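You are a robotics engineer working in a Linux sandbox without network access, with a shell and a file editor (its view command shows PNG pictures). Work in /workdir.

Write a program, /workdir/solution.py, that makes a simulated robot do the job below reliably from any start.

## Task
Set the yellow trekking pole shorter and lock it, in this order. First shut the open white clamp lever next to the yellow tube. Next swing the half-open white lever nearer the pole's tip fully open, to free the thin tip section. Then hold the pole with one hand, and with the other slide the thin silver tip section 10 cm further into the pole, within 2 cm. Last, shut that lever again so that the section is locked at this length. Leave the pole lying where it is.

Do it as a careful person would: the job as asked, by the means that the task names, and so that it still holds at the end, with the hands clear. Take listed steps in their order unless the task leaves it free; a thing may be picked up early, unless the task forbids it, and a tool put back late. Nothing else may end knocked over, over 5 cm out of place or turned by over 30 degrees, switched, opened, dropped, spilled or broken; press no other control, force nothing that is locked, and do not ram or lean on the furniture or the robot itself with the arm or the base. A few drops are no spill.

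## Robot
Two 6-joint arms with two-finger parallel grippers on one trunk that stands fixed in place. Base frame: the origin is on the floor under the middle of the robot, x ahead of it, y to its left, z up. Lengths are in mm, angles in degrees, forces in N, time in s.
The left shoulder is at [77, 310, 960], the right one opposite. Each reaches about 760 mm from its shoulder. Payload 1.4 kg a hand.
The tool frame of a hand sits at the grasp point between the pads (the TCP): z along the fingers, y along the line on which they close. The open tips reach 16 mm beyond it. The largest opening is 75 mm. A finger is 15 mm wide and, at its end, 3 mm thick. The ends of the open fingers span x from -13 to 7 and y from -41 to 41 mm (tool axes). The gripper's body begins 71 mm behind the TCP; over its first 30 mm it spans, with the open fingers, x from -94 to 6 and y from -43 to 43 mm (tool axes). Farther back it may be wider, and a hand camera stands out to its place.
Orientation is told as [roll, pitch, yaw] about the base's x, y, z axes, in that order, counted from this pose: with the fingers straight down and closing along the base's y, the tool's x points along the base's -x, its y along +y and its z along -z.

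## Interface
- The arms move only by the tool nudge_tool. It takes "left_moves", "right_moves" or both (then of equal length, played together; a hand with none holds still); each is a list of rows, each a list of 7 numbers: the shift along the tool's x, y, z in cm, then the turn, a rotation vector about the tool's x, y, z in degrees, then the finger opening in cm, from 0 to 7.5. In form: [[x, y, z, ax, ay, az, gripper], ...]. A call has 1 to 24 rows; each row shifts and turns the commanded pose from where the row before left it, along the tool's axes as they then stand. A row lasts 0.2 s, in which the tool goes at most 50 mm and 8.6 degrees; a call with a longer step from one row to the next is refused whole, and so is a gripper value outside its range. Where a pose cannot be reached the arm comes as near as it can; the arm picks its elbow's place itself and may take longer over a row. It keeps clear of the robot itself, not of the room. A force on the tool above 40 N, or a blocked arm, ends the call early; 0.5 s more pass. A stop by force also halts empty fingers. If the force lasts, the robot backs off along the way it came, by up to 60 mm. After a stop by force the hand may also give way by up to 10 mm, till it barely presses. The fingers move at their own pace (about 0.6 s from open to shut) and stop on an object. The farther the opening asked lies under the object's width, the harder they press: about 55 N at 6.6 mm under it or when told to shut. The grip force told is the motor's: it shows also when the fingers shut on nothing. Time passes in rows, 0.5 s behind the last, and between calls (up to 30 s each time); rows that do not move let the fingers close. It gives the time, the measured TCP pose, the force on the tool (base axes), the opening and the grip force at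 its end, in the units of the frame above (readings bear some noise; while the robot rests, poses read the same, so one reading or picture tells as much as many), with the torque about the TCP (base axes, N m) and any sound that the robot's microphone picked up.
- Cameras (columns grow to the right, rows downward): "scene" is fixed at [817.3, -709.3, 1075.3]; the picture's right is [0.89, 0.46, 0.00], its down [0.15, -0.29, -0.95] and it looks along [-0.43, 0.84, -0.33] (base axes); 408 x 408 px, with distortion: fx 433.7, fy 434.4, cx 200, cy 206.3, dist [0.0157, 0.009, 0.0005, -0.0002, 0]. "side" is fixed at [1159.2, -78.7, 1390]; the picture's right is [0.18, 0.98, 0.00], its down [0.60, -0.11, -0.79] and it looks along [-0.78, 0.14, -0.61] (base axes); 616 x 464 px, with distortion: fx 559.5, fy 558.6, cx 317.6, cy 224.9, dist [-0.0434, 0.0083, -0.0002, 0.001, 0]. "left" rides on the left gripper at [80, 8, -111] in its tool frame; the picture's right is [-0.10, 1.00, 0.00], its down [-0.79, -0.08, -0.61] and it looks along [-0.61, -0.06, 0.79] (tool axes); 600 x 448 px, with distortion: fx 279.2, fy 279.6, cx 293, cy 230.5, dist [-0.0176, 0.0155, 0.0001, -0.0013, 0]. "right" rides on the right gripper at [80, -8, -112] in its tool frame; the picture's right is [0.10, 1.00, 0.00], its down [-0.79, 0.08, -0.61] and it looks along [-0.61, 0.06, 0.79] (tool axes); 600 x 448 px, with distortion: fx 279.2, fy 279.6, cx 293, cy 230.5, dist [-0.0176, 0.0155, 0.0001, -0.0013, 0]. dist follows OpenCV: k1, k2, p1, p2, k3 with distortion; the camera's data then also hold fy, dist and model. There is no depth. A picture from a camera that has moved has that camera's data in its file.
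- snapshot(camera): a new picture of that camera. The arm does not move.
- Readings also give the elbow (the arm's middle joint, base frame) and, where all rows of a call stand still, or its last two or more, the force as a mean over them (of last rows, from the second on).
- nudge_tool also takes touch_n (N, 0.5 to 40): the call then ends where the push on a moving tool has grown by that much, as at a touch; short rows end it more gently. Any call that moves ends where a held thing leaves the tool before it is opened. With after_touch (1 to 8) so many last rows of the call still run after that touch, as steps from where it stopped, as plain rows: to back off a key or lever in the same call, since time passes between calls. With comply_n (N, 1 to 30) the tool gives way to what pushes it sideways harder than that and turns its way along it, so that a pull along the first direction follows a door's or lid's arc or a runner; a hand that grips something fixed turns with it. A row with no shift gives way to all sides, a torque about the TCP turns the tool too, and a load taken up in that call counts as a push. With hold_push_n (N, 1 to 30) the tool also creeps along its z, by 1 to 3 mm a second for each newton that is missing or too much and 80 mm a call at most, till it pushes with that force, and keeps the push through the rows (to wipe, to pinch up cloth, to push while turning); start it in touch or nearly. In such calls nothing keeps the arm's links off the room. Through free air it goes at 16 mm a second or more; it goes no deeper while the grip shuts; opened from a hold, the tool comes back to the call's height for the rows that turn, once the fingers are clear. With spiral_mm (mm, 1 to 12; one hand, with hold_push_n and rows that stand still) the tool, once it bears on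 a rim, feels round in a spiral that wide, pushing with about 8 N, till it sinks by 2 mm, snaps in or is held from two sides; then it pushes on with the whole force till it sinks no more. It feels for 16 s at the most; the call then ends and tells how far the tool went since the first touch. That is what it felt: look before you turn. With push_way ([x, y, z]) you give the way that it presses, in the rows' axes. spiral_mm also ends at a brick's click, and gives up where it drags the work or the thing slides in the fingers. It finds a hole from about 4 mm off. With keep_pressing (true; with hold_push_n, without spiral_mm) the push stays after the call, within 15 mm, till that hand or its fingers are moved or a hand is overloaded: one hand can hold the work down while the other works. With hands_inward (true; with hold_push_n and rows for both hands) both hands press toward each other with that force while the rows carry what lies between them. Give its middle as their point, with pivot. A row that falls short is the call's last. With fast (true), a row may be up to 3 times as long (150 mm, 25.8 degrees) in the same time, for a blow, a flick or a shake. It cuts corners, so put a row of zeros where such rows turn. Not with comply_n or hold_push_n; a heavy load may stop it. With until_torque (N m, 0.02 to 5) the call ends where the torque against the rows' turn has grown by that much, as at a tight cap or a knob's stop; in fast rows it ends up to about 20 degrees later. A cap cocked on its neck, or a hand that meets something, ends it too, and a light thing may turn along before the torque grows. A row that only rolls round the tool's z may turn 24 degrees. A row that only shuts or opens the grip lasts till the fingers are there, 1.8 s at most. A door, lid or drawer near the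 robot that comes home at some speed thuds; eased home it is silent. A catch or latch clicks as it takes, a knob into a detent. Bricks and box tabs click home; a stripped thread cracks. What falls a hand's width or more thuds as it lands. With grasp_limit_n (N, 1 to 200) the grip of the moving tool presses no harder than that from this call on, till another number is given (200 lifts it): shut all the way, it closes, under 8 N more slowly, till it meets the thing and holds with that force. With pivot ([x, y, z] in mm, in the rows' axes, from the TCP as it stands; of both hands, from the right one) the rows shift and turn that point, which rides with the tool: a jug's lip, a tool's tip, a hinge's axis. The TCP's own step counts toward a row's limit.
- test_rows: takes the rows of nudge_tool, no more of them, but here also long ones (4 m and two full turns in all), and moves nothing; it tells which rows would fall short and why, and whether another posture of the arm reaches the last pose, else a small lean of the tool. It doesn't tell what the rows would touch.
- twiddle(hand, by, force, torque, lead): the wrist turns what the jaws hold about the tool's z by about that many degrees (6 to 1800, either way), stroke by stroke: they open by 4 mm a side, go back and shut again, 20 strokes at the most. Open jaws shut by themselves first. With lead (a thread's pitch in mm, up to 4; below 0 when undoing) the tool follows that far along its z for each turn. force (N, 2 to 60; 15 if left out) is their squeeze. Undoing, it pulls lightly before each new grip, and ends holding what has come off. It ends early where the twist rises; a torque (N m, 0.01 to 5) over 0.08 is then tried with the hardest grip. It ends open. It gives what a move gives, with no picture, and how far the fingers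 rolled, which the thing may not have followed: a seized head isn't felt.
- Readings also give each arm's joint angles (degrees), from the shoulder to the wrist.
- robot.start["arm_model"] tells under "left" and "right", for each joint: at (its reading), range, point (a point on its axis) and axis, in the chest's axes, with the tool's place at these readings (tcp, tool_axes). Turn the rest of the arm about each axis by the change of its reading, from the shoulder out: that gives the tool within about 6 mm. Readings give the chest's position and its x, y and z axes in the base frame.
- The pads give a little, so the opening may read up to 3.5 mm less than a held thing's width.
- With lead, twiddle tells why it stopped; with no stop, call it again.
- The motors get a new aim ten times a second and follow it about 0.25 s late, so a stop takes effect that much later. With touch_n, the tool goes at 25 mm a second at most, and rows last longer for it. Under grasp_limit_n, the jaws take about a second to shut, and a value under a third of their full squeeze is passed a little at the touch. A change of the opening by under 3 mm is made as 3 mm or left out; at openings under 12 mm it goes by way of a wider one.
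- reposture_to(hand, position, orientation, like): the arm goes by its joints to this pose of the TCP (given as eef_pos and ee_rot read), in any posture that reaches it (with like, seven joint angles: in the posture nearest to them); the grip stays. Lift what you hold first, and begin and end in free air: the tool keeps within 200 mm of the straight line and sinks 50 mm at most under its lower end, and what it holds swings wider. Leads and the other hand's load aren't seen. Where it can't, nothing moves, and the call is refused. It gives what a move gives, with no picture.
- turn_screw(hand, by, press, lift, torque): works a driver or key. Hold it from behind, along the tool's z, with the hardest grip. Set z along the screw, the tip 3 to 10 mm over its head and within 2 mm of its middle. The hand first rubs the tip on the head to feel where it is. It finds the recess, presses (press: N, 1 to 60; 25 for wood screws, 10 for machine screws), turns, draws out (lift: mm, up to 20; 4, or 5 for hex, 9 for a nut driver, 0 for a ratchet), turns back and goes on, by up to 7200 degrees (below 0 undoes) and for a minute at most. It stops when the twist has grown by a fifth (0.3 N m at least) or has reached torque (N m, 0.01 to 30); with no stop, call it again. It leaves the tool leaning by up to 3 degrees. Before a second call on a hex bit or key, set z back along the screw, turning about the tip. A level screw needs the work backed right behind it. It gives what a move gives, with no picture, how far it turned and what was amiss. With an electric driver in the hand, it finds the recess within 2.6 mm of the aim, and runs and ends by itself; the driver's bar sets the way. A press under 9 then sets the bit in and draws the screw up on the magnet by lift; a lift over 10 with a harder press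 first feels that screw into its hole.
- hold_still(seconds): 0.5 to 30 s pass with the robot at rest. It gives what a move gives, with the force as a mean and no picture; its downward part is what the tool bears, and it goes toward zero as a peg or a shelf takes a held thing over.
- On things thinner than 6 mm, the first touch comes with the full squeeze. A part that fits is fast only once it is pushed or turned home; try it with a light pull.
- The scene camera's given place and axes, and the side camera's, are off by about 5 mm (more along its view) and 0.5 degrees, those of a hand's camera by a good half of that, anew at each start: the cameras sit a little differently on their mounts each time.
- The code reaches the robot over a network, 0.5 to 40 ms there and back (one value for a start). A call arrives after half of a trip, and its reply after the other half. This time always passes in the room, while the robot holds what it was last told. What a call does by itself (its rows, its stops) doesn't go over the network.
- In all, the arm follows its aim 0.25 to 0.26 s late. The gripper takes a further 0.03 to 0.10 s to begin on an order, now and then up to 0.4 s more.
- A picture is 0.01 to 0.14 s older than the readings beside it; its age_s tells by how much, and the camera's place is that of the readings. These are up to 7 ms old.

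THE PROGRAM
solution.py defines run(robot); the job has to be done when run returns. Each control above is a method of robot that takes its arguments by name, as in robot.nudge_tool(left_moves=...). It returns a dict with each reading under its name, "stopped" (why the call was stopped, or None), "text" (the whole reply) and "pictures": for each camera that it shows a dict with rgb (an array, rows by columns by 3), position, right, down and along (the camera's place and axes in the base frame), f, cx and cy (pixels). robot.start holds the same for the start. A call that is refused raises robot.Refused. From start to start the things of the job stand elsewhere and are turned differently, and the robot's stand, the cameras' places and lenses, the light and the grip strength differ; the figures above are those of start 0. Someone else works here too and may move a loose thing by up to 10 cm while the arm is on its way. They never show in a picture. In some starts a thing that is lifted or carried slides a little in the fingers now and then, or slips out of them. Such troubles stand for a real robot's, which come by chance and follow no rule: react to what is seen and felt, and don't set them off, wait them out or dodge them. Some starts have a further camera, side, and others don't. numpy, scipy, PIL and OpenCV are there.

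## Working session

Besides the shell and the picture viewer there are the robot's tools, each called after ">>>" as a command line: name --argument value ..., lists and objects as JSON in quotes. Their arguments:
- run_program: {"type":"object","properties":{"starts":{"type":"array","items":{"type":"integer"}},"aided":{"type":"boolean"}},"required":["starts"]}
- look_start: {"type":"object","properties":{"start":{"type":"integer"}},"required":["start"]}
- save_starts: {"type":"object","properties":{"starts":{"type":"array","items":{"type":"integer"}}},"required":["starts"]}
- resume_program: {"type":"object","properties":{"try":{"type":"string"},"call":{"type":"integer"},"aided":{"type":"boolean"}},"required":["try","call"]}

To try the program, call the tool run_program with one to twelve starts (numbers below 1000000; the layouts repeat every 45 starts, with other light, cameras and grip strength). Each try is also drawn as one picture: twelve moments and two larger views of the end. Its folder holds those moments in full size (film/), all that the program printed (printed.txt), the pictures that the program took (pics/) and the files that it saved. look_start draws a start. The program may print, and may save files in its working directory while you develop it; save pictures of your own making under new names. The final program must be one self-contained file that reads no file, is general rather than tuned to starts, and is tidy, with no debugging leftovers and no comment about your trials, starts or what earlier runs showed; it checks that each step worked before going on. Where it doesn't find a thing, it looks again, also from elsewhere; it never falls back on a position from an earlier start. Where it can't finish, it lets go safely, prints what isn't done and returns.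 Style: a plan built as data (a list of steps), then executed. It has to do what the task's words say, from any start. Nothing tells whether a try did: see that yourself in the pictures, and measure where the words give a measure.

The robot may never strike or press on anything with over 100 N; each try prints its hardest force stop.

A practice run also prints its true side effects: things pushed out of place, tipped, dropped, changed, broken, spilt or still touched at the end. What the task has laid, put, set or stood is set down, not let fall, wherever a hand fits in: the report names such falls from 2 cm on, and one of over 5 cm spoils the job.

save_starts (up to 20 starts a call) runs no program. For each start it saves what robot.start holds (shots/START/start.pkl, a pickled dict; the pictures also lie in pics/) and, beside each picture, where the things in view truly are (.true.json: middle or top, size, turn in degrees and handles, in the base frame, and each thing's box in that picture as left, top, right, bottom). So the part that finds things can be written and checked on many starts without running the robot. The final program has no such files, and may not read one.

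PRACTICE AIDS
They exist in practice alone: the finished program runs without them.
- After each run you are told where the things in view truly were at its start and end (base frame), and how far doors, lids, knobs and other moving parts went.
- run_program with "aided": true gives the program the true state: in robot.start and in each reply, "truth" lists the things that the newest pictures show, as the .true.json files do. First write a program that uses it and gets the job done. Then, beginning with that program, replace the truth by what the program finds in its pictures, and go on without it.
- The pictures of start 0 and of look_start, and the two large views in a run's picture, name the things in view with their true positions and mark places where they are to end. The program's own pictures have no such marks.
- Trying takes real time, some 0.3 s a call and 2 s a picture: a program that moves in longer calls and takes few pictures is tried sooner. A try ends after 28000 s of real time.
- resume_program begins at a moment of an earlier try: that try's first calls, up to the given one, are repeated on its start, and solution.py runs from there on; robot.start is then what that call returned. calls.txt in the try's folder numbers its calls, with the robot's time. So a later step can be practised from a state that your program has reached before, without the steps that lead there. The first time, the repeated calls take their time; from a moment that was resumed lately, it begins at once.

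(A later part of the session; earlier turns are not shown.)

```bash
cd /workdir; cat src/g_job.py src/z_dev.py
```

```text
# ---------------------------------------------------------------- the job

ATTEMPTS = 4
HOLD_DOWN = 18.0                            # N with which the pole is held on the table
LOOKOUTS = [(250, 240, 1020), (370, 330, 1010), (300, 150, 990), (240, 420, 980)]      # the left hand's; the right mirrors it


def depth(z):
    """The point of the tool that lies this far beyond the TCP."""
    return np.array([0.0, 0.0, z])


def lowest_tip(axes):
    """The point of the nearly shut fingertips that touches a level surface."""
    corners = np.array(list(itertools.product((-2, 6), (-POKING / 2 - 2, POKING / 2 + 2), [TIP])))
    weights = np.exp(-(corners - FINGERTIP) @ axes[2] / 2)
    return weights @ corners / weights.sum()


class Job:
    """The steps of the job. Each checks its own result and raises Failure if it is wrong."""

    def __init__(self, robot):
        self.robot = robot
        self.hands = []
        self.hands += [Hand(robot, side, self.hands) for side in ("left", "right")]
        self.holder = self.worker = self.stance = self.wanted_silver = None
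        self.holding = False
        self.setting, self.failed_stances = {}, []
        self.lookouts = itertools.cycle(LOOKOUTS)

    def believe(self, **setting):
        self.setting.update(setting)
        self.worker.bearing.pole = replace(self.worker.pole, **setting)

    def travel(self, aims):
        rows = max(hand.rows_needed(aim, BRISK) for hand, aim in aims.items())
        play(self.robot, self.hands, {hand: hand.path_to(aim, rows) for hand, aim in aims.items()})
        for hand in aims:
            hand.learn_lead()

    def stand_back(self):
        """Take both hands up to new places from which to look."""
        lookout = np.array(next(self.lookouts), float)
        self.travel({hand: hand.arm.inverse(lookout * (1, side, 1), tool_axes((0, 0, 0))) for hand, side in zip(self.hands, (1, -1))})

    def survey(self):
        cameras = [name for name in ("scene", "side") if name in self.robot.start["pictures"]]
        views = [(View(self.robot.snapshot(camera=name)["pictures"][name]), 0.5, 6.0) for name in cameras]
        pole = locate_pole(views + [(hand.view(), 3.0, 13.0) for hand in self.hands], self.setting)
        if pole is None:
            raise Failure("no camera shows the yellow pole")
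        return pole

    def feel_down(self, hand, place, axes, opening, touching, reach):
        """Come down over the place, looking on the way, until the fingers, opened for touching, rest on something.

        That should be when the TCP is the reach away from the place. Gives how much sooner it was.
        """
        hand.look(4)
        hand.go(place, axes, depth(55))
        hand.look(4)
        hand.set_fingers(opening)
        hand.go(place, axes, depth(reach + 22), within=3)
        hand.look(2)
        hand.set_fingers(touching)
        hand.go(place, axes, depth(reach + 18), within=2.5)
        hand.move(place, axes, depth(reach - 14), CAREFUL)
        sooner = (place - hand.place(TCP)) @ axes[:, 2] - reach
        note("   TOUCH", r1(sooner), r1(axes[:, 2]), r1(axes[:, 0]))
        return sooner

    def grip(self, hand, place, axes, height, width):
        hand.go(place, axes, depth(height), CAREFUL, 2.5)
        hand.set_fingers(0)
        if not width - 3.5 < hand.gap < width + 2.5:
            raise Failure(f"the {hand.side} hand did not get hold of the tube")

    def release(self, hand):
        """Stop pushing, let go of any tube and rise clear."""
        if hand.bearing is None or hand.place(TCP)[2] > HOVER:
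            return
        place, axes = hand.place(TCP), hand.stance_axes
        hand.move(place, axes, TCP, GENTLE)
        if hand.opening == 0:
            hand.set_fingers(hand.gap + 24)
            hand.move(place, axes, depth(30))
        hand.go(hand.place(TCP) * (1, 1, 0) + (HOVER + 15) * UP, axes, TCP, within=12)
        hand.set_fingers(WIDE)

    def hold_pole(self):
        pole = self.survey()
        self.worker, self.holder = worker, holder = self.hands if pole.axis[1] > 0 else self.hands[::-1]
        for hand in self.hands:
            hand.bearing, hand.last_look, hand.opening = Bearing(pole), None, WIDE
        hold, first = choose_hold(holder.arm, worker.arm, holder.bearing)
        place, opening = np.array([hold.t, 0, 0]), YELLOW_WIDTH + 24
        self.travel({holder: holder.joints_for(place + (GRIP_HEIGHT + HOVER) * UP, hold.axes, TCP),
                     worker: worker.joints_for((first.t, -10, 45 + HOVER), first.axes, FINGERTIP)})
        low_finger = opening / 2 * abs(hold.axes[2, 1])
        table = low_finger + self.feel_down(holder, place, hold.axes, opening, opening, low_finger)
        self.grip(holder, place, hold.axes, table + max(2.0, GRIP_HEIGHT - low_finger), YELLOW_WIDTH)
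        holder.move(holder.place(TCP), holder.stance_axes, TCP, CAREFUL)
        for _ in holder.press(min(HOLD_DOWN, 90 / holder.give())):
            pass
        worker.bearing.pole = replace(worker.pole, bare_from=hold.t + 60)
        self.holding = True

    def choose(self, action):
        worker = self.worker
        stances = rate_stances(worker.arm, worker.bearing, action)
        self.stance = best_beside(stances, self.holder.arm.balls(self.holder.joints), worker.stance_axes, self.failed_stances)[0]

    def views_of(self, sights, aslant, shift):
        """Yields pictures of the sights, each from another place, and the pole in them."""
        worker, axes = self.worker, self.stance.axes
        for place in viewpoints(worker.arm, worker.bearing, axes, self.holder.arm.balls(self.holder.joints), sights, aslant):
            worker.go(place, axes, FINGERTIP, BRISK, 10)
            worker.set_fingers(WIDE)
            yield worker.look(shift)

    def lever_views(self, lever, shift):
        t = LEVER_PLACES[lever]
        sights = [(t + dt, s, h, 1.0) for dt in (-10, 10) for s, h in ((-30, 42), (-20, 12), (0, 30), (16, 10))]
        return self.views_of(sights + [(t + dt, 0, 0, 0.25) for dt in range(-90, 91, 15)], 2.0, shift)

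    def stand_over(self, action):
        """Take up a stance over a lever."""
        self.choose(action)
        self.worker.opening = WIDE
        self.worker.go((self.stance.t, -10, 25 + HOVER), self.stance.axes, FINGERTIP, BRISK, 12)
        self.worker.look()

    def lever_stands_at(self, lever, wanted):
        self.believe(levers=tuple(wanted if k == lever else angle for k, angle in enumerate(self.worker.pole.levers)))
        for view, pole in itertools.islice(self.lever_views(lever, 3), 2):
            angle, _, quality = measure_lever(view, pole, lever)
        return abs(angle - wanted) <= 15

    def shut_lever(self, lever):
        worker, t = self.worker, LEVER_PLACES[lever]
        self.stand_over(SHUTTING[lever])
        measure_lever(*next(self.lever_views(lever, 1)), lever)
        axes, tip = self.stance.axes, lowest_tip(self.stance.axes)
        worker.set_fingers(POKING)
        worker.go((t, -53, 60), axes, FINGERTIP)
        worker.go((t, -53, 30), axes, tip, within=3)
        worker.move((t, 4, 30), axes, tip, 2 * CAREFUL)
        note("   SWEPT", r1(worker.place(tip) - (t, 0, 0)), peek())
        for s, above, force in ((-1, 42, 6), (1, 32, 16)):
            worker.move(worker.place(tip) * (1, 1, 0) + (0, -2, above), axes, tip)
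            worker.go((t, s, above), axes, tip, within=2.5)
            worker.move((t, s + 1, 18), axes, tip, CAREFUL)
            note("   PRESS 0", r1(worker.place(tip) - (t, 0, 0)), peek())
            for push in worker.press(force):
                note("   PRESS", push, r1(worker.place(tip) - (t, 0, 0)), peek())
                if worker.place(tip)[1] > 9 or abs(worker.place(tip)[0] - t) > 9:
                    break
        worker.move(worker.place(tip) + 15 * UP, axes, tip)
        worker.go((t, 0, 60), axes, FINGERTIP, within=10)
        if not self.lever_stands_at(lever, 0.0):
            note("   NOT SHUT")

    def open_lever(self, lever):
        worker, t = self.worker, LEVER_PLACES[lever]
        self.stand_over(OPENING)
        measure_lever(*next(self.lever_views(lever, 1)), lever)
        axes = self.stance.axes
        worker.set_fingers(POKING)
        worker.go((t, 25, 60), axes, FINGERTIP)
        worker.go((t, 25, 25), axes, FINGERTIP, within=3)
        for s, h in ((4, 25), (-10, 30), (-28, 32)):
            worker.move((t, s, h), axes, FINGERTIP, CAREFUL)
        note("   OPEN", r1(worker.place(FINGERTIP) - (t, 0, 0)), r1(axes[:, 0]), peek())
        worker.move((t, -4, 36), axes, FINGERTIP)
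        worker.move((t, 0, 60), axes, FINGERTIP)
        if not self.lever_stands_at(lever, LEVER_OPEN):
            note("   NOT OPEN")

    def gauge(self):
        """The length of the bare tip tube: as seen once if that is what was expected, else as seen twice."""
        expected = [self.worker.pole.silver]
        end = MOUTH + expected[0]
        sights = [(t, 0, 0, 1.0) for t in (115, 130, 145, 160, 175, end - 25, end - 10, end, end + 10, end + 25)]
        for view, pole in itertools.islice(self.views_of(sights + [(end + t, 0, 0, 0.4) for t in (60, 80, 95)], 0.0, 4), 5):
            silver, margin = measure_silver(view, pole)
            note("   SILVER", silver, r1(10 * margin), tr())
            if margin > 0.25:
                agreeing = [length for length in expected if abs(length - silver) < 9]
                if agreeing:
                    self.believe(silver=np.mean([silver, agreeing[-1]]))
                    return self.worker.pole.silver
                expected.append(silver)
        raise Failure("the length of the tip section cannot be seen")

    def push_tip(self, distance):
        """Grip the tip section and slide it in by the distance, or until it meets resistance."""
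        worker, holder, axes, silver = self.worker, self.holder, self.stance.axes, self.worker.pole.silver
        place = np.array([min(self.stance.t + distance, MOUTH + silver - 20), 0, 0])
        opening = TIP_WIDTH + 24 * (1 - abs(axes[2, 1]))
        worker.go(place + (GRIP_HEIGHT + HOVER) * UP, axes, TCP, BRISK)
        sooner = self.feel_down(worker, place, axes, opening, POKING, TIP + 6)
        if sooner < -11:
            raise Failure("the fingers did not meet the tip section")
        place -= sooner * axes[:, 2]
        worker.go(place, axes, depth(TIP + 15), within=4)
        worker.set_fingers(opening)
        self.grip(worker, place, axes, 8.5 + 4 * abs(axes[2, 1]), TIP_WIDTH)
        aim, done = worker.place(TCP), 0.0
        start, held = aim[0], holder.place(TCP)[0]
        for _ in range(9):
            aim[0] -= np.clip(distance - done, -25, 25)
            worker.move(aim, axes, TCP, 2 * CAREFUL)
            done = start - worker.place(TCP)[0] + holder.place(TCP)[0] - held
            self.believe(silver=silver - done)
            if abs(distance - done) < 3 or abs(aim[0] - worker.place(TCP)[0]) > 32:
                break
        note("   SLID", r1(done), peek())
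        self.release(worker)

    def slide_in(self, distance):
        self.choose(SLIDING)
        silver = self.gauge()
        if self.wanted_silver is None:
            self.wanted_silver = silver - distance
        for _ in range(3):
            if abs(silver - self.wanted_silver) > 9:
                self.push_tip(silver - self.wanted_silver)
                silver = self.gauge()
        if abs(silver - self.wanted_silver) > 15:
            raise Failure(f"the tip section is {silver - self.wanted_silver:.0f} mm from its place")

    def let_go(self):
        self.holding = False
        self.release(self.worker)
        self.release(self.holder)

    def recover(self):
        """Let go and stand back, so that the next attempt begins afresh and in another stance."""
        if self.stance is not None:
            self.failed_stances.append(self.stance.axes)
        for action in (self.let_go, self.let_go, self.stand_back):
            try:
                action()
            except (Failure, self.robot.Refused) as trouble:
                print(f"Trouble in withdrawing: {trouble}")

    def carry_out(self, step):
        """Try the step until it works. Gives whether it did."""
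        self.stance, self.failed_stances = None, []
        for _ in range(ATTEMPTS):
            try:
                if step.needs_hold and not self.holding:
                    self.hold_pole()
                step.action(self, *step.arguments)
                return True
            except (Failure, self.robot.Refused) as trouble:
                print(f"Could not {step.name}: {trouble}")
                self.recover()
        return False


@dataclass
class Step:
    name: str
    action: object
    arguments: tuple = ()
    needs_hold: bool = True


PLAN = [
    Step("take hold of the pole", Job.hold_pole, needs_hold=False),
    Step("shut the upper lever", Job.shut_lever, (UPPER,)),
    Step("open the lower lever", Job.open_lever, (LOWER,)),
    Step("slide the tip section in", Job.slide_in, (SLIDE,)),
    Step("shut the lower lever", Job.shut_lever, (LOWER,)),
    Step("let go of the pole", Job.let_go, needs_hold=False),
]


def run(robot):
    job = Job(robot)
    for done, step in enumerate(PLAN):
        if not job.carry_out(step):
            print("Not done: " + "; ".join(step.name for step in PLAN[done:]))
            return
    print("The pole is set shorter and locked.")


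# ---- development logging
import pickle, sys, traceback, time, builtins
LOG = []; LINES = []; TRUTH = {}; LAST = {}
def note(*a): LINES.append(' '.join(str(x) for x in a))
def print(*a): builtins.print(str(a[0])[:150]); note('PRINT', *a)
class Spy:
    def __init__(s, r): s.r = r; s.start = r.start; s.Refused = r.Refused; s.n = 0; s.last = r.start; s.see(r.start); LAST['spy'] = s
    def see(s, rep):
        for t in rep.get('truth') or []:
            for k in ['upper lever', 'lower lever', 'lower section', 'middle section']:
                if k in t['name'] and 'eight' in t['name']: TRUTH[k] = t
    def __getattr__(s, name):
        def call(**kw):
            rep = getattr(s.r, name)(**kw); s.n += 1; s.see(rep)
            if 'left_eef_pos' in rep: s.last = rep
            if rep['stopped'] or 'reach' in rep['text']: note('  !!', s.n, rep['text'][:200].replace('\n', ' '))
            for w in ('click', 'thud', 'sound', 'crack'):
                if w in rep['text']: note('  SOUND', s.n, rep['text'][max(0, rep['text'].index(w) - 30):][:80].replace('\n', ' ')); break
            return rep
        return call
def tr(): return '[' + ' '.join(f"{TRUTH[k]['now']:.0f}" for k in ['upper lever', 'lower lever', 'lower section', 'middle section'] if k in TRUTH) + ']'
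PEEK = False
def peek():
    if not PEEK or not TRUTH: return ''
    LAST['spy'].snapshot(camera='scene'); return tr()
def r1(x): return ' '.join(f'{v:.1f}' for v in np.ravel(x))
_move, _look, _fit, _meas, _fing, _sil = Hand.move, Hand.look, fit_pole, measure_lever, Hand.set_fingers, measure_silver
def move(s, place, axes, point, pace=GENTLE):
    _move(s, place, axes, point, pace)
    other = [h for h in s.hands if h is not s][0]
    note(f'  {s.robot.n} {s.side[0]} to', r1(place), '| at', r1(s.place(point)), '| F', r1(np.array(s.robot.last[s.side + '_force']) @ s.pole.frame), '| o', r1(other.place(TCP) if other.bearing else 0), '| dq', r1(s.command - s.joints))
def fing(s, o):
    n = s.robot.n; _fing(s, o)
    if s.robot.n > n: note(f'  {s.robot.n} {s.side[0]} fingers {o:.0f} ->', s.gap)
def fit_pole(view, pole, samples=1200):
    f = _fit(view, pole, samples); LAST['fits'] = LAST.get('fits', [])[-1:] + [(f, pole)]; return f
def look(s, *a, **k):
    r = None
    try:
        r = _look(s, *a, **k); return r
    finally:
        loose = r is not None and LAST['fits'][1][0].pole is r[1]; f, prior = LAST['fits'][int(loose)]
        LOG.append(dict(n=s.robot.n, side=s.side, tcp=s.tcp, axes=s.axes, gap=s.gap, offset=s.camera_offset, prior=vars(prior).copy(), fit=vars(f.pole).copy(), truth=dict(TRUTH), step=LAST.get('step'), ok=r is not None))
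        note(f'{s.robot.n} {s.side[0]} LOOK m={f.match:.0f} sh={f.share:.2f} ch', r1(f.change), 'sd', r1(np.sqrt(np.diag(prior.doubt))), 'skew', r1(s.bearing.skew @ s.pole.frame), tr(), 'FAIL' if r is None else 'LOOSE' if loose else '')
def measure_lever(view, pole, lever):
    r = _meas(view, pole, lever); LOG[-1]['lever'] = lever; note('   LEVER', lever, *[f'{x:.2f}' for x in r], tr(), 'view', r1(unit(pole.local(view.eye) - (LEVER_PLACES[lever], 0, 20)))); return r
def measure_silver(view, pole):
    LOG[-1]['silver'] = True; return _sil(view, pole)
Hand.move, Hand.look, Hand.set_fingers = move, look, fing
_choose = Job.choose
def choose(job, action):
    _choose(job, action); note('   STANCE', job.stance.t, 'c', r1(job.stance.cost), 'x', r1(job.stance.axes[:, 0]), 'z', r1(job.stance.axes[:, 2]))
Job.choose = choose
def _wrap(name, fn):
    def g(job, *a):
        LAST['step'] = name; note('==', name, job.robot.n); return fn(job, *a)
    return g
PLAN = [replace(p, action=_wrap(p.name, p.action)) for p in PLAN]
_run = run
def run(robot):
    try: _run(Spy(robot))
    except Exception: note(traceback.format_exc()); builtins.print(traceback.format_exc()[-160:])
    open('log.txt', 'w').write('\n'.join(LINES)); pickle.dump(LOG, open('looks.pkl', 'wb'))
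```

```bash
cd /workdir; cat runs/016_start10/log.txt | cut -c1-200; cat t12.py; cat rp.py; ls runs; ls shots | head -60
```

```text
== take hold of the pole 0
6 l LOOK m=55 sh=0.93 ch -8.6 2.7 -14.3 -1.6 -1.1 sd 15.2 19.3 18.6 3.3 3.3 skew -0.5 -1.1 1.2 [110 60 200 100] 
  7 l to -220.0 0.0 0.0 | at -219.8 -1.8 -3.2 | F 0.4 0.3 1.7 | o 0.7 -10.6 140.2 | dq -0.1 0.3 0.2 -0.2 0.4 -0.4
8 l LOOK m=45 sh=0.86 ch -4.4 2.2 -1.7 0.2 -0.0 sd 7.0 6.9 13.0 1.0 2.9 skew -0.3 -0.9 1.1 [110 60 200 100] 
  9 l fingers 42 -> 42.0
  10 l to -220.0 0.0 0.0 | at -220.5 -1.1 0.3 | F 0.2 -4.8 2.4 | o 0.4 -10.6 140.3 | dq -0.2 0.4 0.0 -0.5 -0.2 -0.3
11 l LOOK m=42 sh=0.87 ch -1.0 1.1 2.0 -0.2 0.4 sd 5.1 4.4 10.6 0.8 2.7 skew 0.4 -0.6 1.2 [110 60 200 100] 
  12 l to -220.0 0.0 0.0 | at -219.5 -1.3 -0.4 | F 1.4 -3.3 1.7 | o 0.3 -10.5 140.3 | dq -0.1 0.6 -0.8 0.5 -0.2 -0.3
  13 l to -220.0 0.0 0.0 | at -219.4 2.8 22.9 | F -0.0 -5.3 14.1 | o 0.2 -10.4 140.4 | dq -0.2 3.6 0.2 -4.2 0.5 -0.1
   TOUCH 8.9 0.0 0.0 -1.0 1.0 0.0 0.0
  14 l to -220.0 0.0 0.0 | at -221.4 3.3 2.2 | F -0.9 4.8 -2.3 | o 0.2 -10.3 140.4 | dq 0.1 -0.8 0.7 -0.3 0.4 0.1
  15 l to -220.0 0.0 0.0 | at -220.2 -1.7 -1.6 | F -1.0 3.6 -2.2 | o 0.1 -10.3 140.4 | dq 0.2 -0.7 0.2 -0.3 0.1 0.1
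  16 l fingers 0 -> 17.9
  17 l to -220.2 -1.5 12.2 | at -220.1 -1.7 12.2 | F -1.5 4.1 0.9 | o 0.1 -10.3 140.4 | dq 0.2 -0.6 -0.2 0.1 0.1 -0.0
== shut the upper lever 26
   STANCE 0.0 c 0.1 x -0.0 -1.0 0.0 z 0.0 0.0 -1.0
  27 r to 0.0 -10.0 105.0 | at -2.4 -9.2 105.5 | F -1.5 1.0 3.2 | o -220.3 -3.3 10.4 | dq -0.2 0.8 -0.1 0.1 0.3 0.2
28 r LOOK m=66 sh=0.87 ch 7.8 5.9 -4.5 -5.1 2.9 sd 15.9 16.1 14.6 3.3 3.3 skew -0.5 2.5 4.4 [110 60 200 100] 
  29 r to 86.0 24.0 60.0 | at 89.8 25.2 59.5 | F 0.1 0.7 -0.4 | o -220.3 -3.3 10.4 | dq 0.2 -0.3 -0.6 0.3 0.5 0.0
30 r LOOK m=64 sh=0.86 ch -1.8 2.1 8.8 0.5 -1.6 sd 4.9 6.0 6.5 1.2 1.6 skew 0.8 0.8 4.3 [110 60 200 100] 
   LEVER 0 110.00 -5.48 0.62 [110 60 200 100] view 0.5 -0.3 0.8
  31 r fingers 8 -> 7.6
  32 r to 0.0 -53.0 60.0 | at -0.5 -53.9 58.9 | F 9.1 -4.6 1.7 | o -220.3 -3.3 10.4 | dq 0.2 0.5 -0.6 0.5 -0.2 0.4
  33 r to 0.0 -53.0 30.0 | at -3.3 -50.7 31.7 | F 0.1 0.0 1.8 | o -220.3 -3.3 10.4 | dq -0.1 0.3 0.9 -0.5 -0.2 0.3
  34 r to 0.0 -53.0 30.0 | at 0.4 -53.7 28.2 | F -3.1 1.8 -1.5 | o -220.3 -3.3 10.4 | dq -0.1 -1.0 0.7 -0.3 -0.2 -0.1
  35 r to 0.0 4.0 30.0 | at -0.5 1.4 31.5 | F 9.1 -7.0 1.1 | o -220.3 -3.3 10.4 | dq -0.2 0.1 0.5 -0.4 0.3 -0.5
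   SWEPT -0.5 1.4 31.5 [40 60 200 100]
  37 r to -0.5 -0.6 42.0 | at 2.3 -3.7 38.4 | F -3.6 4.1 -2.7 | o -220.3 -3.3 10.4 | dq 0.3 -1.3 0.0 0.5 0.5 0.2
  38 r to 0.0 -1.0 42.0 | at 2.1 -2.8 39.8 | F 2.6 -1.0 0.1 | o -220.3 -3.3 10.4 | dq 0.3 -1.2 0.2 0.1 0.3 0.2
  39 r to 0.0 -1.0 42.0 | at 1.7 -0.9 41.6 | F -4.9 4.3 -2.8 | o -220.3 -3.3 10.4 | dq 0.3 -0.9 -0.8 0.5 0.2 0.2
  40 r to 0.0 0.0 18.0 | at -0.6 0.9 29.9 | F 2.6 -0.9 3.9 | o -220.3 -3.3 10.3 | dq 0.2 1.5 0.3 -1.6 -0.5 -0.0
   PRESS 0 -0.6 0.9 29.9 [37 60 200 100]
   PRESS 2.0 -0.3 3.0 26.2 [29 60 200 100]
   PRESS 4.0 -0.0 3.8 25.0 [26 60 200 100]
   PRESS 6.0 -0.0 4.7 23.2 [22 60 200 100]
  48 r to -0.0 2.7 32.0 | at -0.3 3.9 32.6 | F -0.9 0.6 -2.3 | o -220.3 -3.3 10.4 | dq 0.1 -1.2 -0.1 0.1 -0.4 -0.2
  49 r to 0.0 1.0 32.0 | at -2.0 2.7 33.0 | F -7.1 6.0 -1.9 | o -220.3 -3.3 10.4 | dq 0.2 -1.4 0.9 -0.5 -0.4 0.1
  50 r to 0.0 1.0 32.0 | at -0.5 1.7 31.9 | F -4.3 4.0 -1.7 | o -220.3 -3.3 10.4 | dq 0.1 -1.5 1.2 -0.6 -0.5 0.2
  51 r to 0.0 2.0 18.0 | at -2.0 3.5 23.9 | F -1.7 1.3 2.8 | o -220.3 -3.3 10.4 | dq 0.1 0.7 0.8 -0.4 -0.3 0.2
   PRESS 0 -2.0 3.5 23.9 [22 60 200 100]
   PRESS 2.0 -1.7 3.8 23.6 [22 60 200 100]
   PRESS 4.0 -1.4 3.7 23.3 [22 60 200 100]
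   PRESS 6.0 -1.0 4.8 22.2 [20 60 200 100]
   PRESS 8.0 -1.5 4.3 20.4 [15 60 200 100]
   PRESS 10.0 -1.3 5.8 18.2 [8 60 200 100]
   PRESS 12.0 -1.2 6.1 16.8 [4 60 200 100]
   PRESS 14.0 -0.9 6.5 15.4 [-0 60 200 100]
   PRESS 16.0 -1.2 6.0 15.1 [-0 60 200 100]
  69 r to -1.2 6.0 30.1 | at 2.4 1.2 28.5 | F 4.4 -3.3 -1.2 | o -220.3 -3.3 10.4 | dq -0.1 -0.8 -1.2 0.6 -0.3 -0.2
  70 r to 0.0 0.0 60.0 | at 3.6 -4.3 58.0 | F -0.8 1.1 -2.7 | o -220.3 -3.3 10.4 | dq 0.2 -1.0 -0.4 0.4 -0.3 0.3
  71 r to 86.0 24.0 60.0 | at 82.1 27.3 63.1 | F -7.9 6.5 -0.7 | o -220.3 -3.3 10.4 | dq -0.2 -0.7 -0.0 0.1 -0.0 -0.6
  72 r fingers 75 -> 74.5
73 r LOOK m=52 sh=0.83 ch -0.8 -0.2 1.4 -0.0 -0.3 sd 3.8 3.9 3.9 0.8 1.0 skew 0.8 0.6 4.3 [-0 60 200 100] 
   LEVER 0 0.00 -0.80 0.57 [-0 60 200 100] view 0.5 -0.3 0.8
  74 r to -34.0 24.0 60.0 | at -33.4 19.2 62.4 | F 8.9 -7.0 -0.2 | o -220.4 -3.4 10.4 | dq -0.3 1.9 -2.8 1.5 -0.3 -0.0
75 r LOOK m=43 sh=0.82 ch 2.9 0.4 -2.0 0.1 0.9 sd 6.3 6.8 6.6 1.1 1.2 skew 0.8 1.0 4.2 [-0 60 200 100] 
   LEVER 0 5.00 2.17 0.62 [-0 60 200 100] view -0.1 -0.3 0.9
== open the lower lever 75
   STANCE 147.0 c 0.1 x -0.0 -1.0 0.0 z 0.0 0.0 -1.0
  76 r to 147.0 -10.0 105.0 | at 141.5 0.3 107.1 | F -4.2 5.2 0.7 | o -220.3 -3.3 10.3 | dq -0.3 -1.0 1.1 -0.4 -0.0 -0.3
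77 r LOOK m=57 sh=0.87 ch -3.7 -1.4 1.3 -0.1 -1.4 sd 6.4 8.4 8.1 1.3 1.4 skew 1.2 0.2 4.1 [-0 60 200 100] 
  78 r to 233.0 24.0 60.0 | at 234.5 21.1 59.5 | F -1.1 -0.1 1.2 | o -220.4 -3.4 10.3 | dq -0.4 0.4 0.5 -0.3 -0.7 -0.8
79 r LOOK m=58 sh=0.85 ch -6.6 2.3 -2.3 -0.1 0.2 sd 4.2 6.6 6.1 1.0 1.1 skew 1.5 0.8 4.6 [-0 60 200 100] 
   LEVER 1 100.00 -1.22 0.00 [-0 60 200 100] view 0.5 -0.3 0.8
  80 r fingers 8 -> 9.0
  81 r to 147.0 25.0 60.0 | at 150.1 24.3 60.0 | F 1.7 -2.5 1.0 | o -220.4 -3.4 10.3 | dq 0.4 0.9 -0.9 0.8 -0.4 0.4
  82 r to 147.0 25.0 25.0 | at 144.4 25.8 25.7 | F -2.5 2.4 1.5 | o -220.4 -3.4 10.3 | dq 0.1 0.6 0.3 -0.3 0.0 0.0
  83 r to 147.0 4.0 25.0 | at 146.0 7.3 24.1 | F -1.3 3.9 -1.6 | o -220.4 -3.4 10.3 | dq 0.3 -0.9 0.7 -0.0 -0.1 0.1
  84 r to 147.0 -10.0 30.0 | at 146.2 -7.4 29.2 | F -2.0 3.7 -2.0 | o -220.4 -3.4 10.3 | dq 0.2 -0.8 0.5 0.1 -0.3 0.1
  85 r to 147.0 -28.0 32.0 | at 146.4 -18.5 30.3 | F -1.3 4.5 -2.8 | o -220.4 -3.4 10.3 | dq 0.6 -0.9 0.8 0.9 -1.1 0.3
   OPEN -0.6 -18.5 30.3 -0.0 -1.0 0.0 [-0 110 200 100]
  87 r to 147.0 -4.0 36.0 | at 149.5 -3.5 34.3 | F 4.2 -3.9 1.4 | o -220.4 -3.4 10.3 | dq -0.1 0.6 -0.5 0.7 -0.6 -0.0
  88 r to 147.0 0.0 60.0 | at 148.2 -1.8 57.1 | F -0.0 0.2 -2.7 | o -220.4 -3.4 10.3 | dq -0.4 -0.8 -0.6 0.7 -0.5 -0.3
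  89 r to 233.0 24.0 60.0 | at 233.8 23.3 60.0 | F -2.2 4.3 -2.1 | o -220.4 -3.4 10.3 | dq -0.2 -0.6 0.3 -0.5 -0.2 -0.3
  90 r fingers 75 -> 75.0
91 r LOOK m=73 sh=0.87 ch -0.9 0.9 -2.2 -0.1 0.1 sd 3.6 4.7 4.7 0.8 1.0 skew 1.4 0.9 4.6 [-0 110 200 100] 
   LEVER 1 110.00 -4.49 0.47 [-0 110 200 100] view 0.5 -0.3 0.8
  92 r to 65.0 24.0 60.0 | at 63.1 24.3 60.8 | F 6.5 -7.1 0.7 | o -220.5 -3.4 10.3 | dq 0.1 0.1 0.8 -0.6 -0.2 0.1
93 r LOOK m=55 sh=0.82 ch 8.3 -1.7 4.1 0.2 -0.3 sd 7.6 8.4 8.3 1.3 1.4 skew 1.5 1.0 4.5 [-0 110 200 100] 
   LEVER 1 110.00 -4.41 0.33 [-0 110 200 100] view -0.4 -0.3 0.9
== slide the tip section in 93
   STANCE 225.0 c 0.0 x 1.0 0.0 0.0 z 0.0 0.0 -1.0
  94 r to 327.0 0.0 95.0 | at 328.3 -0.0 95.9 | F -1.8 3.9 -0.7 | o -220.5 -3.3 10.3 | dq -0.0 -0.2 0.5 -0.6 0.0 0.0
95 r LOOK m=57 sh=0.97 ch -6.3 -4.8 -2.1 0.1 0.1 sd 20.9 33.8 32.7 4.6 4.6 skew 1.9 1.1 4.3 [-0 110 200 100] 
   SILVER 207.0 3.1 [-0 110 200 100]
  96 r to 325.0 0.0 85.0 | at 324.4 -0.6 83.3 | F 1.3 0.6 2.0 | o -220.4 -3.4 10.3 | dq 0.1 0.4 0.7 -0.6 -0.3 -0.2
97 r LOOK m=42 sh=0.92 ch -6.2 -0.8 -2.2 -0.1 -1.1 sd 9.8 7.8 9.4 0.9 2.1 skew 1.6 0.2 4.4 [-0 110 200 100] 
  98 r to 325.0 0.0 0.0 | at 324.3 -1.4 -0.6 | F -0.6 1.6 0.8 | o -220.4 -3.4 10.3 | dq -0.2 0.3 0.6 -0.5 -0.5 -0.3
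99 r LOOK m=32 sh=1.00 ch -2.3 -3.2 -1.7 0.7 -0.2 sd 9.2 7.8 10.3 1.0 2.1 skew 1.8 0.1 4.1 [-0 110 200 100] 
  100 r fingers 38 -> 38.1
  101 r to 325.0 0.0 0.0 | at 326.8 -3.5 -0.5 | F 0.4 -1.4 1.5 | o -220.4 -3.4 10.3 | dq -0.3 0.5 -0.3 -0.5 -0.5 -0.5
  102 r to 325.0 0.0 0.0 | at 324.4 2.0 -0.2 | F -0.0 -2.5 -0.1 | o -220.5 -3.3 10.3 | dq -0.0 0.4 -0.3 -0.3 -0.2 -0.1
103 r LOOK m=23 sh=0.86 ch -1.7 1.8 -2.1 -0.2 0.1 sd 8.4 5.1 11.1 0.7 2.0 skew 2.0 0.2 4.2 [-0 110 200 100] 
  104 r fingers 8 -> 8.1
  105 r to 325.0 0.0 0.0 | at 325.1 0.6 -0.2 | F -0.2 -0.6 -0.0 | o -220.5 -3.3 10.3 | dq 0.1 0.3 -0.3 -0.2 0.0 -0.0
  106 r to 325.0 0.0 0.0 | at 328.1 -1.1 25.7 | F -1.2 -7.7 31.9 | o -220.4 -3.5 10.1 | dq -0.7 5.3 0.9 -6.9 -2.2 -0.9
   TOUCH 11.7 0.0 0.0 -1.0 1.0 0.0 0.0
  107 r to 325.0 0.0 11.7 | at 323.8 3.2 15.8 | F -1.1 0.5 -3.4 | o -220.5 -3.8 10.2 | dq -0.5 -0.3 0.3 -0.2 -0.7 -0.9
  108 r to 325.0 0.0 11.7 | at 325.1 -1.9 10.3 | F -0.1 -0.8 2.0 | o -220.5 -3.8 10.2 | dq -0.6 0.7 0.5 -0.6 -0.7 -0.8
  109 r fingers 38 -> 37.8
  110 r to 325.0 0.0 11.7 | at 326.2 -2.1 10.5 | F -0.3 -0.8 1.8 | o -220.5 -3.8 10.2 | dq -0.1 0.6 0.2 -0.6 0.2 0.0
  111 r to 325.0 0.0 11.7 | at 325.1 0.4 11.0 | F 1.5 -1.6 -0.5 | o -220.5 -3.8 10.2 | dq 0.2 0.0 -0.2 -0.2 0.3 0.3
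  112 r fingers 0 -> 13.4
  113 r to 298.9 2.4 19.8 | at 306.8 1.8 19.6 | F 6.0 -1.2 0.3 | o -220.6 -3.9 10.2 | dq 0.8 0.2 -0.3 -0.2 -1.2 0.4
  114 r to 273.9 2.4 19.8 | at 283.7 1.4 19.4 | F 4.6 -1.5 0.5 | o -220.9 -4.0 10.1 | dq 0.8 0.3 -0.8 0.0 -1.5 0.5
  115 r to 248.9 2.4 19.8 | at 260.0 1.3 19.3 | F 5.1 0.4 1.0 | o -220.9 -4.0 10.1 | dq 0.8 0.4 -1.1 0.2 -1.7 0.5
  116 r to 223.9 2.4 19.8 | at 234.6 1.4 18.9 | F 6.3 -2.8 2.1 | o -221.0 -4.0 10.1 | dq 0.6 0.1 -0.7 -0.3 -1.8 0.3
  117 r to 212.7 2.4 19.8 | at 230.8 1.0 19.2 | F 9.8 -2.1 1.0 | o -221.2 -4.1 10.0 | dq 1.6 0.3 -1.2 -0.9 -1.8 1.4
  118 r to 205.1 2.4 19.8 | at 228.8 -0.5 19.7 | F 13.2 -1.6 1.5 | o -222.4 -4.6 10.0 | dq 2.2 0.3 -1.4 -1.8 -1.7 2.3
  119 r to 198.3 2.4 19.8 | at 224.4 -3.3 19.8 | F 12.8 -0.7 3.3 | o -226.9 -4.8 9.9 | dq 2.2 0.4 -1.7 -2.2 -1.6 2.3
  120 r to 191.4 2.4 19.8 | at 219.6 -4.9 20.2 | F 13.8 -2.0 2.2 | o -231.5 -4.9 9.8 | dq 2.3 0.5 -1.8 -2.7 -1.4 2.4
  121 r to 184.7 2.4 19.8 | at 215.5 -6.3 20.5 | F 16.1 -1.8 2.0 | o -235.0 -4.9 9.6 | dq 2.5 0.5 -2.0 -3.3 -1.3 2.5
   SLID 93.9 [-0 108 109 100]
  123 r to 215.5 -6.3 20.5 | at 218.6 -5.8 20.9 | F 0.9 0.5 2.2 | o -235.0 -4.8 9.6 | dq 0.2 0.5 0.1 0.1 0.0 -0.0
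  124 r fingers 37 -> 37.5
  125 r to 215.5 -6.3 20.5 | at 217.2 -3.4 20.8 | F 1.4 -0.3 -3.2 | o -235.0 -4.8 9.6 | dq 0.4 -0.9 0.1 0.0 0.1 0.2
  126 r to 214.7 -2.0 95.0 | at 215.2 -1.8 94.4 | F -0.6 0.5 -3.5 | o -235.0 -4.8 9.6 | dq -0.1 -0.8 -0.3 0.4 0.1 -0.3
  127 r fingers 75 -> 75.0
  128 r to 243.0 0.0 60.0 | at 240.2 1.8 61.5 | F -3.3 5.0 -2.2 | o -235.0 -4.8 9.6 | dq -0.4 -0.8 0.7 -0.3 -0.4 -0.8
129 r LOOK m=41 sh=0.90 ch 3.2 -2.1 11.7 -1.2 -1.2 sd 10.0 8.7 12.5 1.1 2.2 skew 3.5 -0.3 5.5 [-0 110 109 100] 
   SILVER 110.0 4.7 [-0 110 109 100]
== shut the lower lever 129
   STANCE 147.0 c 0.1 x 0.3 -1.0 0.0 z 0.0 0.0 -1.0
  130 r to 147.0 -10.0 105.0 | at 151.7 -10.4 102.9 | F 2.6 -3.0 1.0 | o -235.0 -4.8 9.6 | dq 0.3 0.1 -0.1 0.1 -0.6 0.4
131 r LOOK m=84 sh=0.85 ch -4.3 1.8 -0.6 0.7 0.6 sd 14.4 17.2 15.6 3.8 4.1 skew 2.8 0.2 4.7 [-0 110 109 100] 
  132 r to 209.0 36.0 60.0 | at 206.9 38.2 61.6 | F -0.7 -1.4 1.3 | o -235.0 -4.8 9.6 | dq 0.2 0.1 0.9 -0.7 0.3 -0.3
133 r LOOK m=66 sh=0.84 ch -1.9 0.9 1.4 -0.0 0.2 sd 3.9 5.8 6.4 0.9 1.5 skew 3.9 0.6 5.1 [-0 110 109 100] 
   LEVER 1 110.00 -2.80 0.50 [-0 110 109 100] view 0.5 -0.2 0.9
  134 r fingers 8 -> 8.1
  135 r to 147.0 -53.0 60.0 | at 148.8 -53.8 59.0 | F -1.6 2.2 -1.3 | o -235.0 -4.9 9.6 | dq 0.6 -0.9 0.3 -0.2 -0.1 0.5
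  136 r to 147.0 -53.0 30.0 | at 145.1 -54.5 31.1 | F 0.3 0.9 1.2 | o -235.0 -4.8 9.6 | dq 0.1 0.4 0.5 -0.5 -0.1 0.1
  137 r to 147.0 4.0 30.0 | at 152.3 -14.0 32.4 | F 0.1 -5.3 2.5 | o -234.9 -4.8 9.6 | dq -0.6 0.4 -0.7 -2.8 1.4 -0.6
   SWEPT 5.3 -14.0 32.4 [-0 38 109 100]
  139 r to 152.3 -16.0 42.0 | at 153.1 -15.4 43.7 | F -2.2 4.5 -1.6 | o -235.0 -4.8 9.6 | dq 0.5 -0.5 0.5 -0.7 0.4 0.4
  140 r to 147.0 -1.0 42.0 | at 148.5 -2.1 41.5 | F 4.4 -5.6 1.3 | o -235.0 -4.8 9.6 | dq 0.0 0.5 -0.4 0.2 0.2 -0.3
  141 r to 147.0 0.0 18.0 | at 147.0 2.9 28.2 | F 2.5 -3.4 8.2 | o -235.0 -4.8 9.5 | dq 0.1 1.7 0.5 -2.3 -0.4 -0.1
   PRESS 0 0.0 2.9 28.2 [-0 24 109 100]
   PRESS 2.0 0.6 4.1 26.5 [-0 20 109 100]
   PRESS 4.0 0.3 4.6 24.5 [-0 15 109 100]
   PRESS 6.0 1.0 5.5 22.5 [-0 8 109 100]
  149 r to 148.0 3.5 32.0 | at 149.5 1.6 29.3 | F 0.1 0.4 -3.0 | o -235.0 -4.9 9.6 | dq -0.2 -1.3 -0.3 -0.1 -0.4 -0.4
  150 r to 147.0 1.0 32.0 | at 145.8 2.8 31.3 | F -1.8 4.6 -1.6 | o -235.0 -4.9 9.6 | dq 0.1 -1.0 0.5 -0.2 -0.4 -0.0
  151 r to 147.0 2.0 18.0 | at 147.3 2.5 23.3 | F 0.2 -1.1 4.9 | o -235.0 -4.9 9.6 | dq -0.0 1.0 0.6 -1.2 -0.5 -0.3
   PRESS 0 0.3 2.5 23.3 [-0 8 109 100]
   PRESS 2.0 0.9 2.9 23.1 [-0 8 109 100]
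   PRESS 4.0 0.7 2.5 22.7 [-0 8 109 100]
   PRESS 6.0 1.2 3.1 22.8 [-0 8 109 100]
   PRESS 8.0 1.5 3.6 21.0 [-0 4 109 100]
   PRESS 10.0 1.2 3.8 19.9 [-0 -0 109 100]
   PRESS 12.0 1.4 3.9 19.7 [-0 -0 109 100]
   PRESS 14.0 1.3 3.8 19.6 [-0 -0 109 100]
   PRESS 16.0 1.4 3.9 19.4 [-0 -0 109 100]
  169 r to 148.4 3.9 34.4 | at 150.3 1.5 32.2 | F 0.8 -1.4 -2.4 | o -234.9 -4.9 9.5 | dq -0.1 -1.4 -0.0 -0.0 -0.2 -0.4
  170 r to 147.0 0.0 60.0 | at 147.5 0.1 59.6 | F -0.7 0.2 -2.5 | o -234.9 -4.9 9.5 | dq 0.3 -1.2 0.2 0.1 -0.2 0.2
  171 r to 209.0 36.0 60.0 | at 209.1 34.6 60.2 | F -2.7 5.1 -2.1 | o -234.9 -4.9 9.5 | dq -0.1 -0.7 -0.0 -0.0 0.3 -0.2
  172 r fingers 75 -> 74.5
173 r LOOK m=45 sh=0.83 ch -0.4 -0.8 0.9 0.1 0.1 sd 3.7 4.3 4.3 0.8 1.1 skew 4.0 0.6 5.0 [-0 -0 109 100] 
   LEVER 1 0.00 -0.86 0.49 [-0 -0 109 100] view 0.5 -0.2 0.9
  174 r to 53.0 0.0 60.0 | at 53.0 -0.1 62.3 | F 6.5 -6.3 1.4 | o -234.9 -4.9 9.5 | dq 0.1 0.9 -0.7 0.5 -0.3 0.2
175 r LOOK m=43 sh=0.79 ch 6.4 3.4 -0.3 -0.5 0.7 sd 7.5 8.5 8.5 1.2 1.4 skew 4.2 1.1 5.1 [-0 -0 109 100] 
   LEVER 1 0.00 -1.00 0.46 [-0 -0 109 100] view -0.3 -0.4 0.9
== let go of the pole 175
  176 r to 47.0 -1.5 78.0 | at 46.1 -1.8 78.1 | F 3.8 -4.0 0.4 | o -234.9 -4.9 9.5 | dq -0.0 0.9 -0.6 0.5 -0.4 0.2
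  177 r to 46.1 -1.8 95.0 | at 47.6 -3.8 89.4 | F 1.0 -0.4 -2.1 | o -234.9 -4.9 9.5 | dq 0.1 -1.3 -0.5 0.2 -0.1 0.0
  178 l to -234.9 -4.9 9.5 | at -235.7 -3.8 11.3 | F -0.8 2.8 0.4 | o 47.6 -3.7 89.4 | dq 0.2 -0.3 -0.6 0.6 -0.1 -0.1
  179 l fingers 42 -> 41.7
  180 l to -234.9 -4.9 9.5 | at -233.3 -4.4 8.9 | F -0.2 1.7 -1.1 | o 47.2 -3.7 89.7 | dq 0.1 -0.5 -0.9 1.0 -0.1 0.1
  181 l to -231.3 -4.4 95.0 | at -231.4 -7.8 93.8 | F -0.8 0.1 -2.7 | o 47.1 -3.6 89.7 | dq 0.4 -0.2 -1.5 1.0 -0.2 0.3
  182 l fingers 75 -> 74.8
PRINT The pole is set shorter and locked.
import sys,time
from dv import *
for f in ('a_base','b_pole','c_view','d_arm','e_stance'): exec(open(f'src/{f}.py').read())
def comp(arm,q):
    tcp,axes,points,shafts=arm.forward(q)
    J=np.cross(shafts,(tcp+TIP*axes[...,2])[...,None,:]-points)/1000
    return np.einsum('...ki,k,...kj->...ij',J,1000/JOINT_STIFFNESS,J)
for s in range(45):
    d=start(s); o,a=truth(s); T=Pole(o,a,np.eye(5)); B=Bearing(T)
    A={h:Arm(d['arm_model'][h],np.array(d['chest position']),np.array(d['chest axes'])) for h in('left','right')}
    w,hd=('left','right') if a[1]>0 else ('right','left')
    act=Action({0:0},[(0,0,45),(0,6,15)],range(0,360,15),FINGERTIP,lambda axes:0)
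    st=rate_stances(A[w],B,act)
    ax=np.array([x.axes for x in st]); q=A[w].inverse(*B.pose(np.array([0,6,15.]),ax,FINGERTIP)); C=comp(A[w],q)
    out=(o-A[w].points[0])*(1,1,0); r=np.linalg.norm(out); out/=r
    txt=f'{s:2d} {w[0]} r{r:.0f} out {(out@T.frame)[:2].round(1)}'
    g0=np.linalg.norm(C@-UP,axis=1)
    k=np.argmin(np.array([x.cost for x in st])+shortfall(-g0,-4.5,1)); z=st[k].axes[:,2]
    txt+=f' c{st[k].cost:.1f} z{z.round(1)} x{st[k].axes[:,0].round(1)} q2 {q[k,2]:.0f} give '+' '.join(f'{np.linalg.norm(C[k]@(-UP+t*out)):.1f}' for t in (0,.15,.3,.45,.6))
    if g0[k]>4.0: print(txt)
import sys,time,warnings
from dv import *
for f in ('a_base','b_pole','c_view','d_arm'): exec(open(f'/workdir/src/{f}.py').read())
FIELDS=set(Pole.__dataclass_fields__)
def mkpole(d): return Pole(**{k:v for k,v in d.items() if k in FIELDS})
def rundir(r): return glob.glob(f'/workdir/runs/{r}*')[0] if not os.path.isdir(r) else r
def looks(r):
    d=rundir(r); L=pickle.load(open(d+'/looks.pkl','rb'))
    calls=[int(x.split()[0]) for x in open(d+'/calls.txt') if 'snapshot' in x]
    pics=[f for f in sorted(glob.glob(d+'/pics/*.png')) if not os.path.basename(f).startswith('000')]
    m=dict(zip(calls,pics))
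    for l in L: l['dir']=d; l['file']=m[l['n']]
    return L
def load(l):
    c=loadpic(l['file']); v=View(c); v.eye=v.eye+l['axes']@l.get('offset',np.zeros(3))
    for body in [(FINGER + (0, l['gap'] / 2, 0)) * (1, side, 1) for side in (-1, 1)] + [PALM]: v.hide(l['tcp'] + body @ l['axes'].T, 4)
    return c,v
def draw(c,v,p,sc=2,mask=True):
    im=cv2.resize(c['rgb'][:,:,::-1],None,fx=sc,fy=sc,interpolation=cv2.INTER_CUBIC)
    if mask: cv2.drawContours(im,[(k*sc).astype(np.int32) for k in cv2.findContours(1-v.clear,cv2.RETR_LIST,cv2.CHAIN_APPROX_SIMPLE)[0]],-1,(255,0,0),1)
    e=p.edges(v.eye,5.0)
    for q in v.project(p.world(e.points)): cv2.circle(im,tuple(np.round(q*sc+(sc-1)/2).astype(int)),1,(0,0,255),-1)
    for t,a in zip(LEVER_PLACES,p.levers):
        for side in (-1,1):
            q=v.project(p.world(np.column_stack([t+side*BLADE[:,3],blade_points(a)])))
            cv2.polylines(im,[np.round(q*sc+(sc-1)/2).astype(np.int32)],False,(0,200,0),1)
    return im
def label(im,t): cv2.putText(im,t,(5,18),0,0.6,(0,255,0),2); return im
if __name__=='__main__':
    ims=[]
    for a in sys.argv[1:]:
        r,ns=a.split(':')
        for l in looks(r):
            if str(l['n']) in ns.split(','):
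                c,v=load(l); ims.append(label(draw(c,v,mkpole(l['fit']),1.5)[:510,100:800].copy(),f"{r} {l['n']}"))
    cv2.imwrite('/workdir/v/m1.png',mont(ims,min(3,len(ims))))
002_start1
005_start0
006_start10
007_start10
008_start10
009_start10
010_start1
010_start3
011_start4
012_start10
013_start1
013_start26
013_start3
013_start4
014_start19
015_start19
016_start1
016_start10
0
1
10
11
12
13
14
15
16
17
18
19
2
20
21
22
23
24
25
26
27
28
29
3
30
31
32
33
34
35
36
37
38
39
4
40
41
42
43
44
5
6
7
8
9
```

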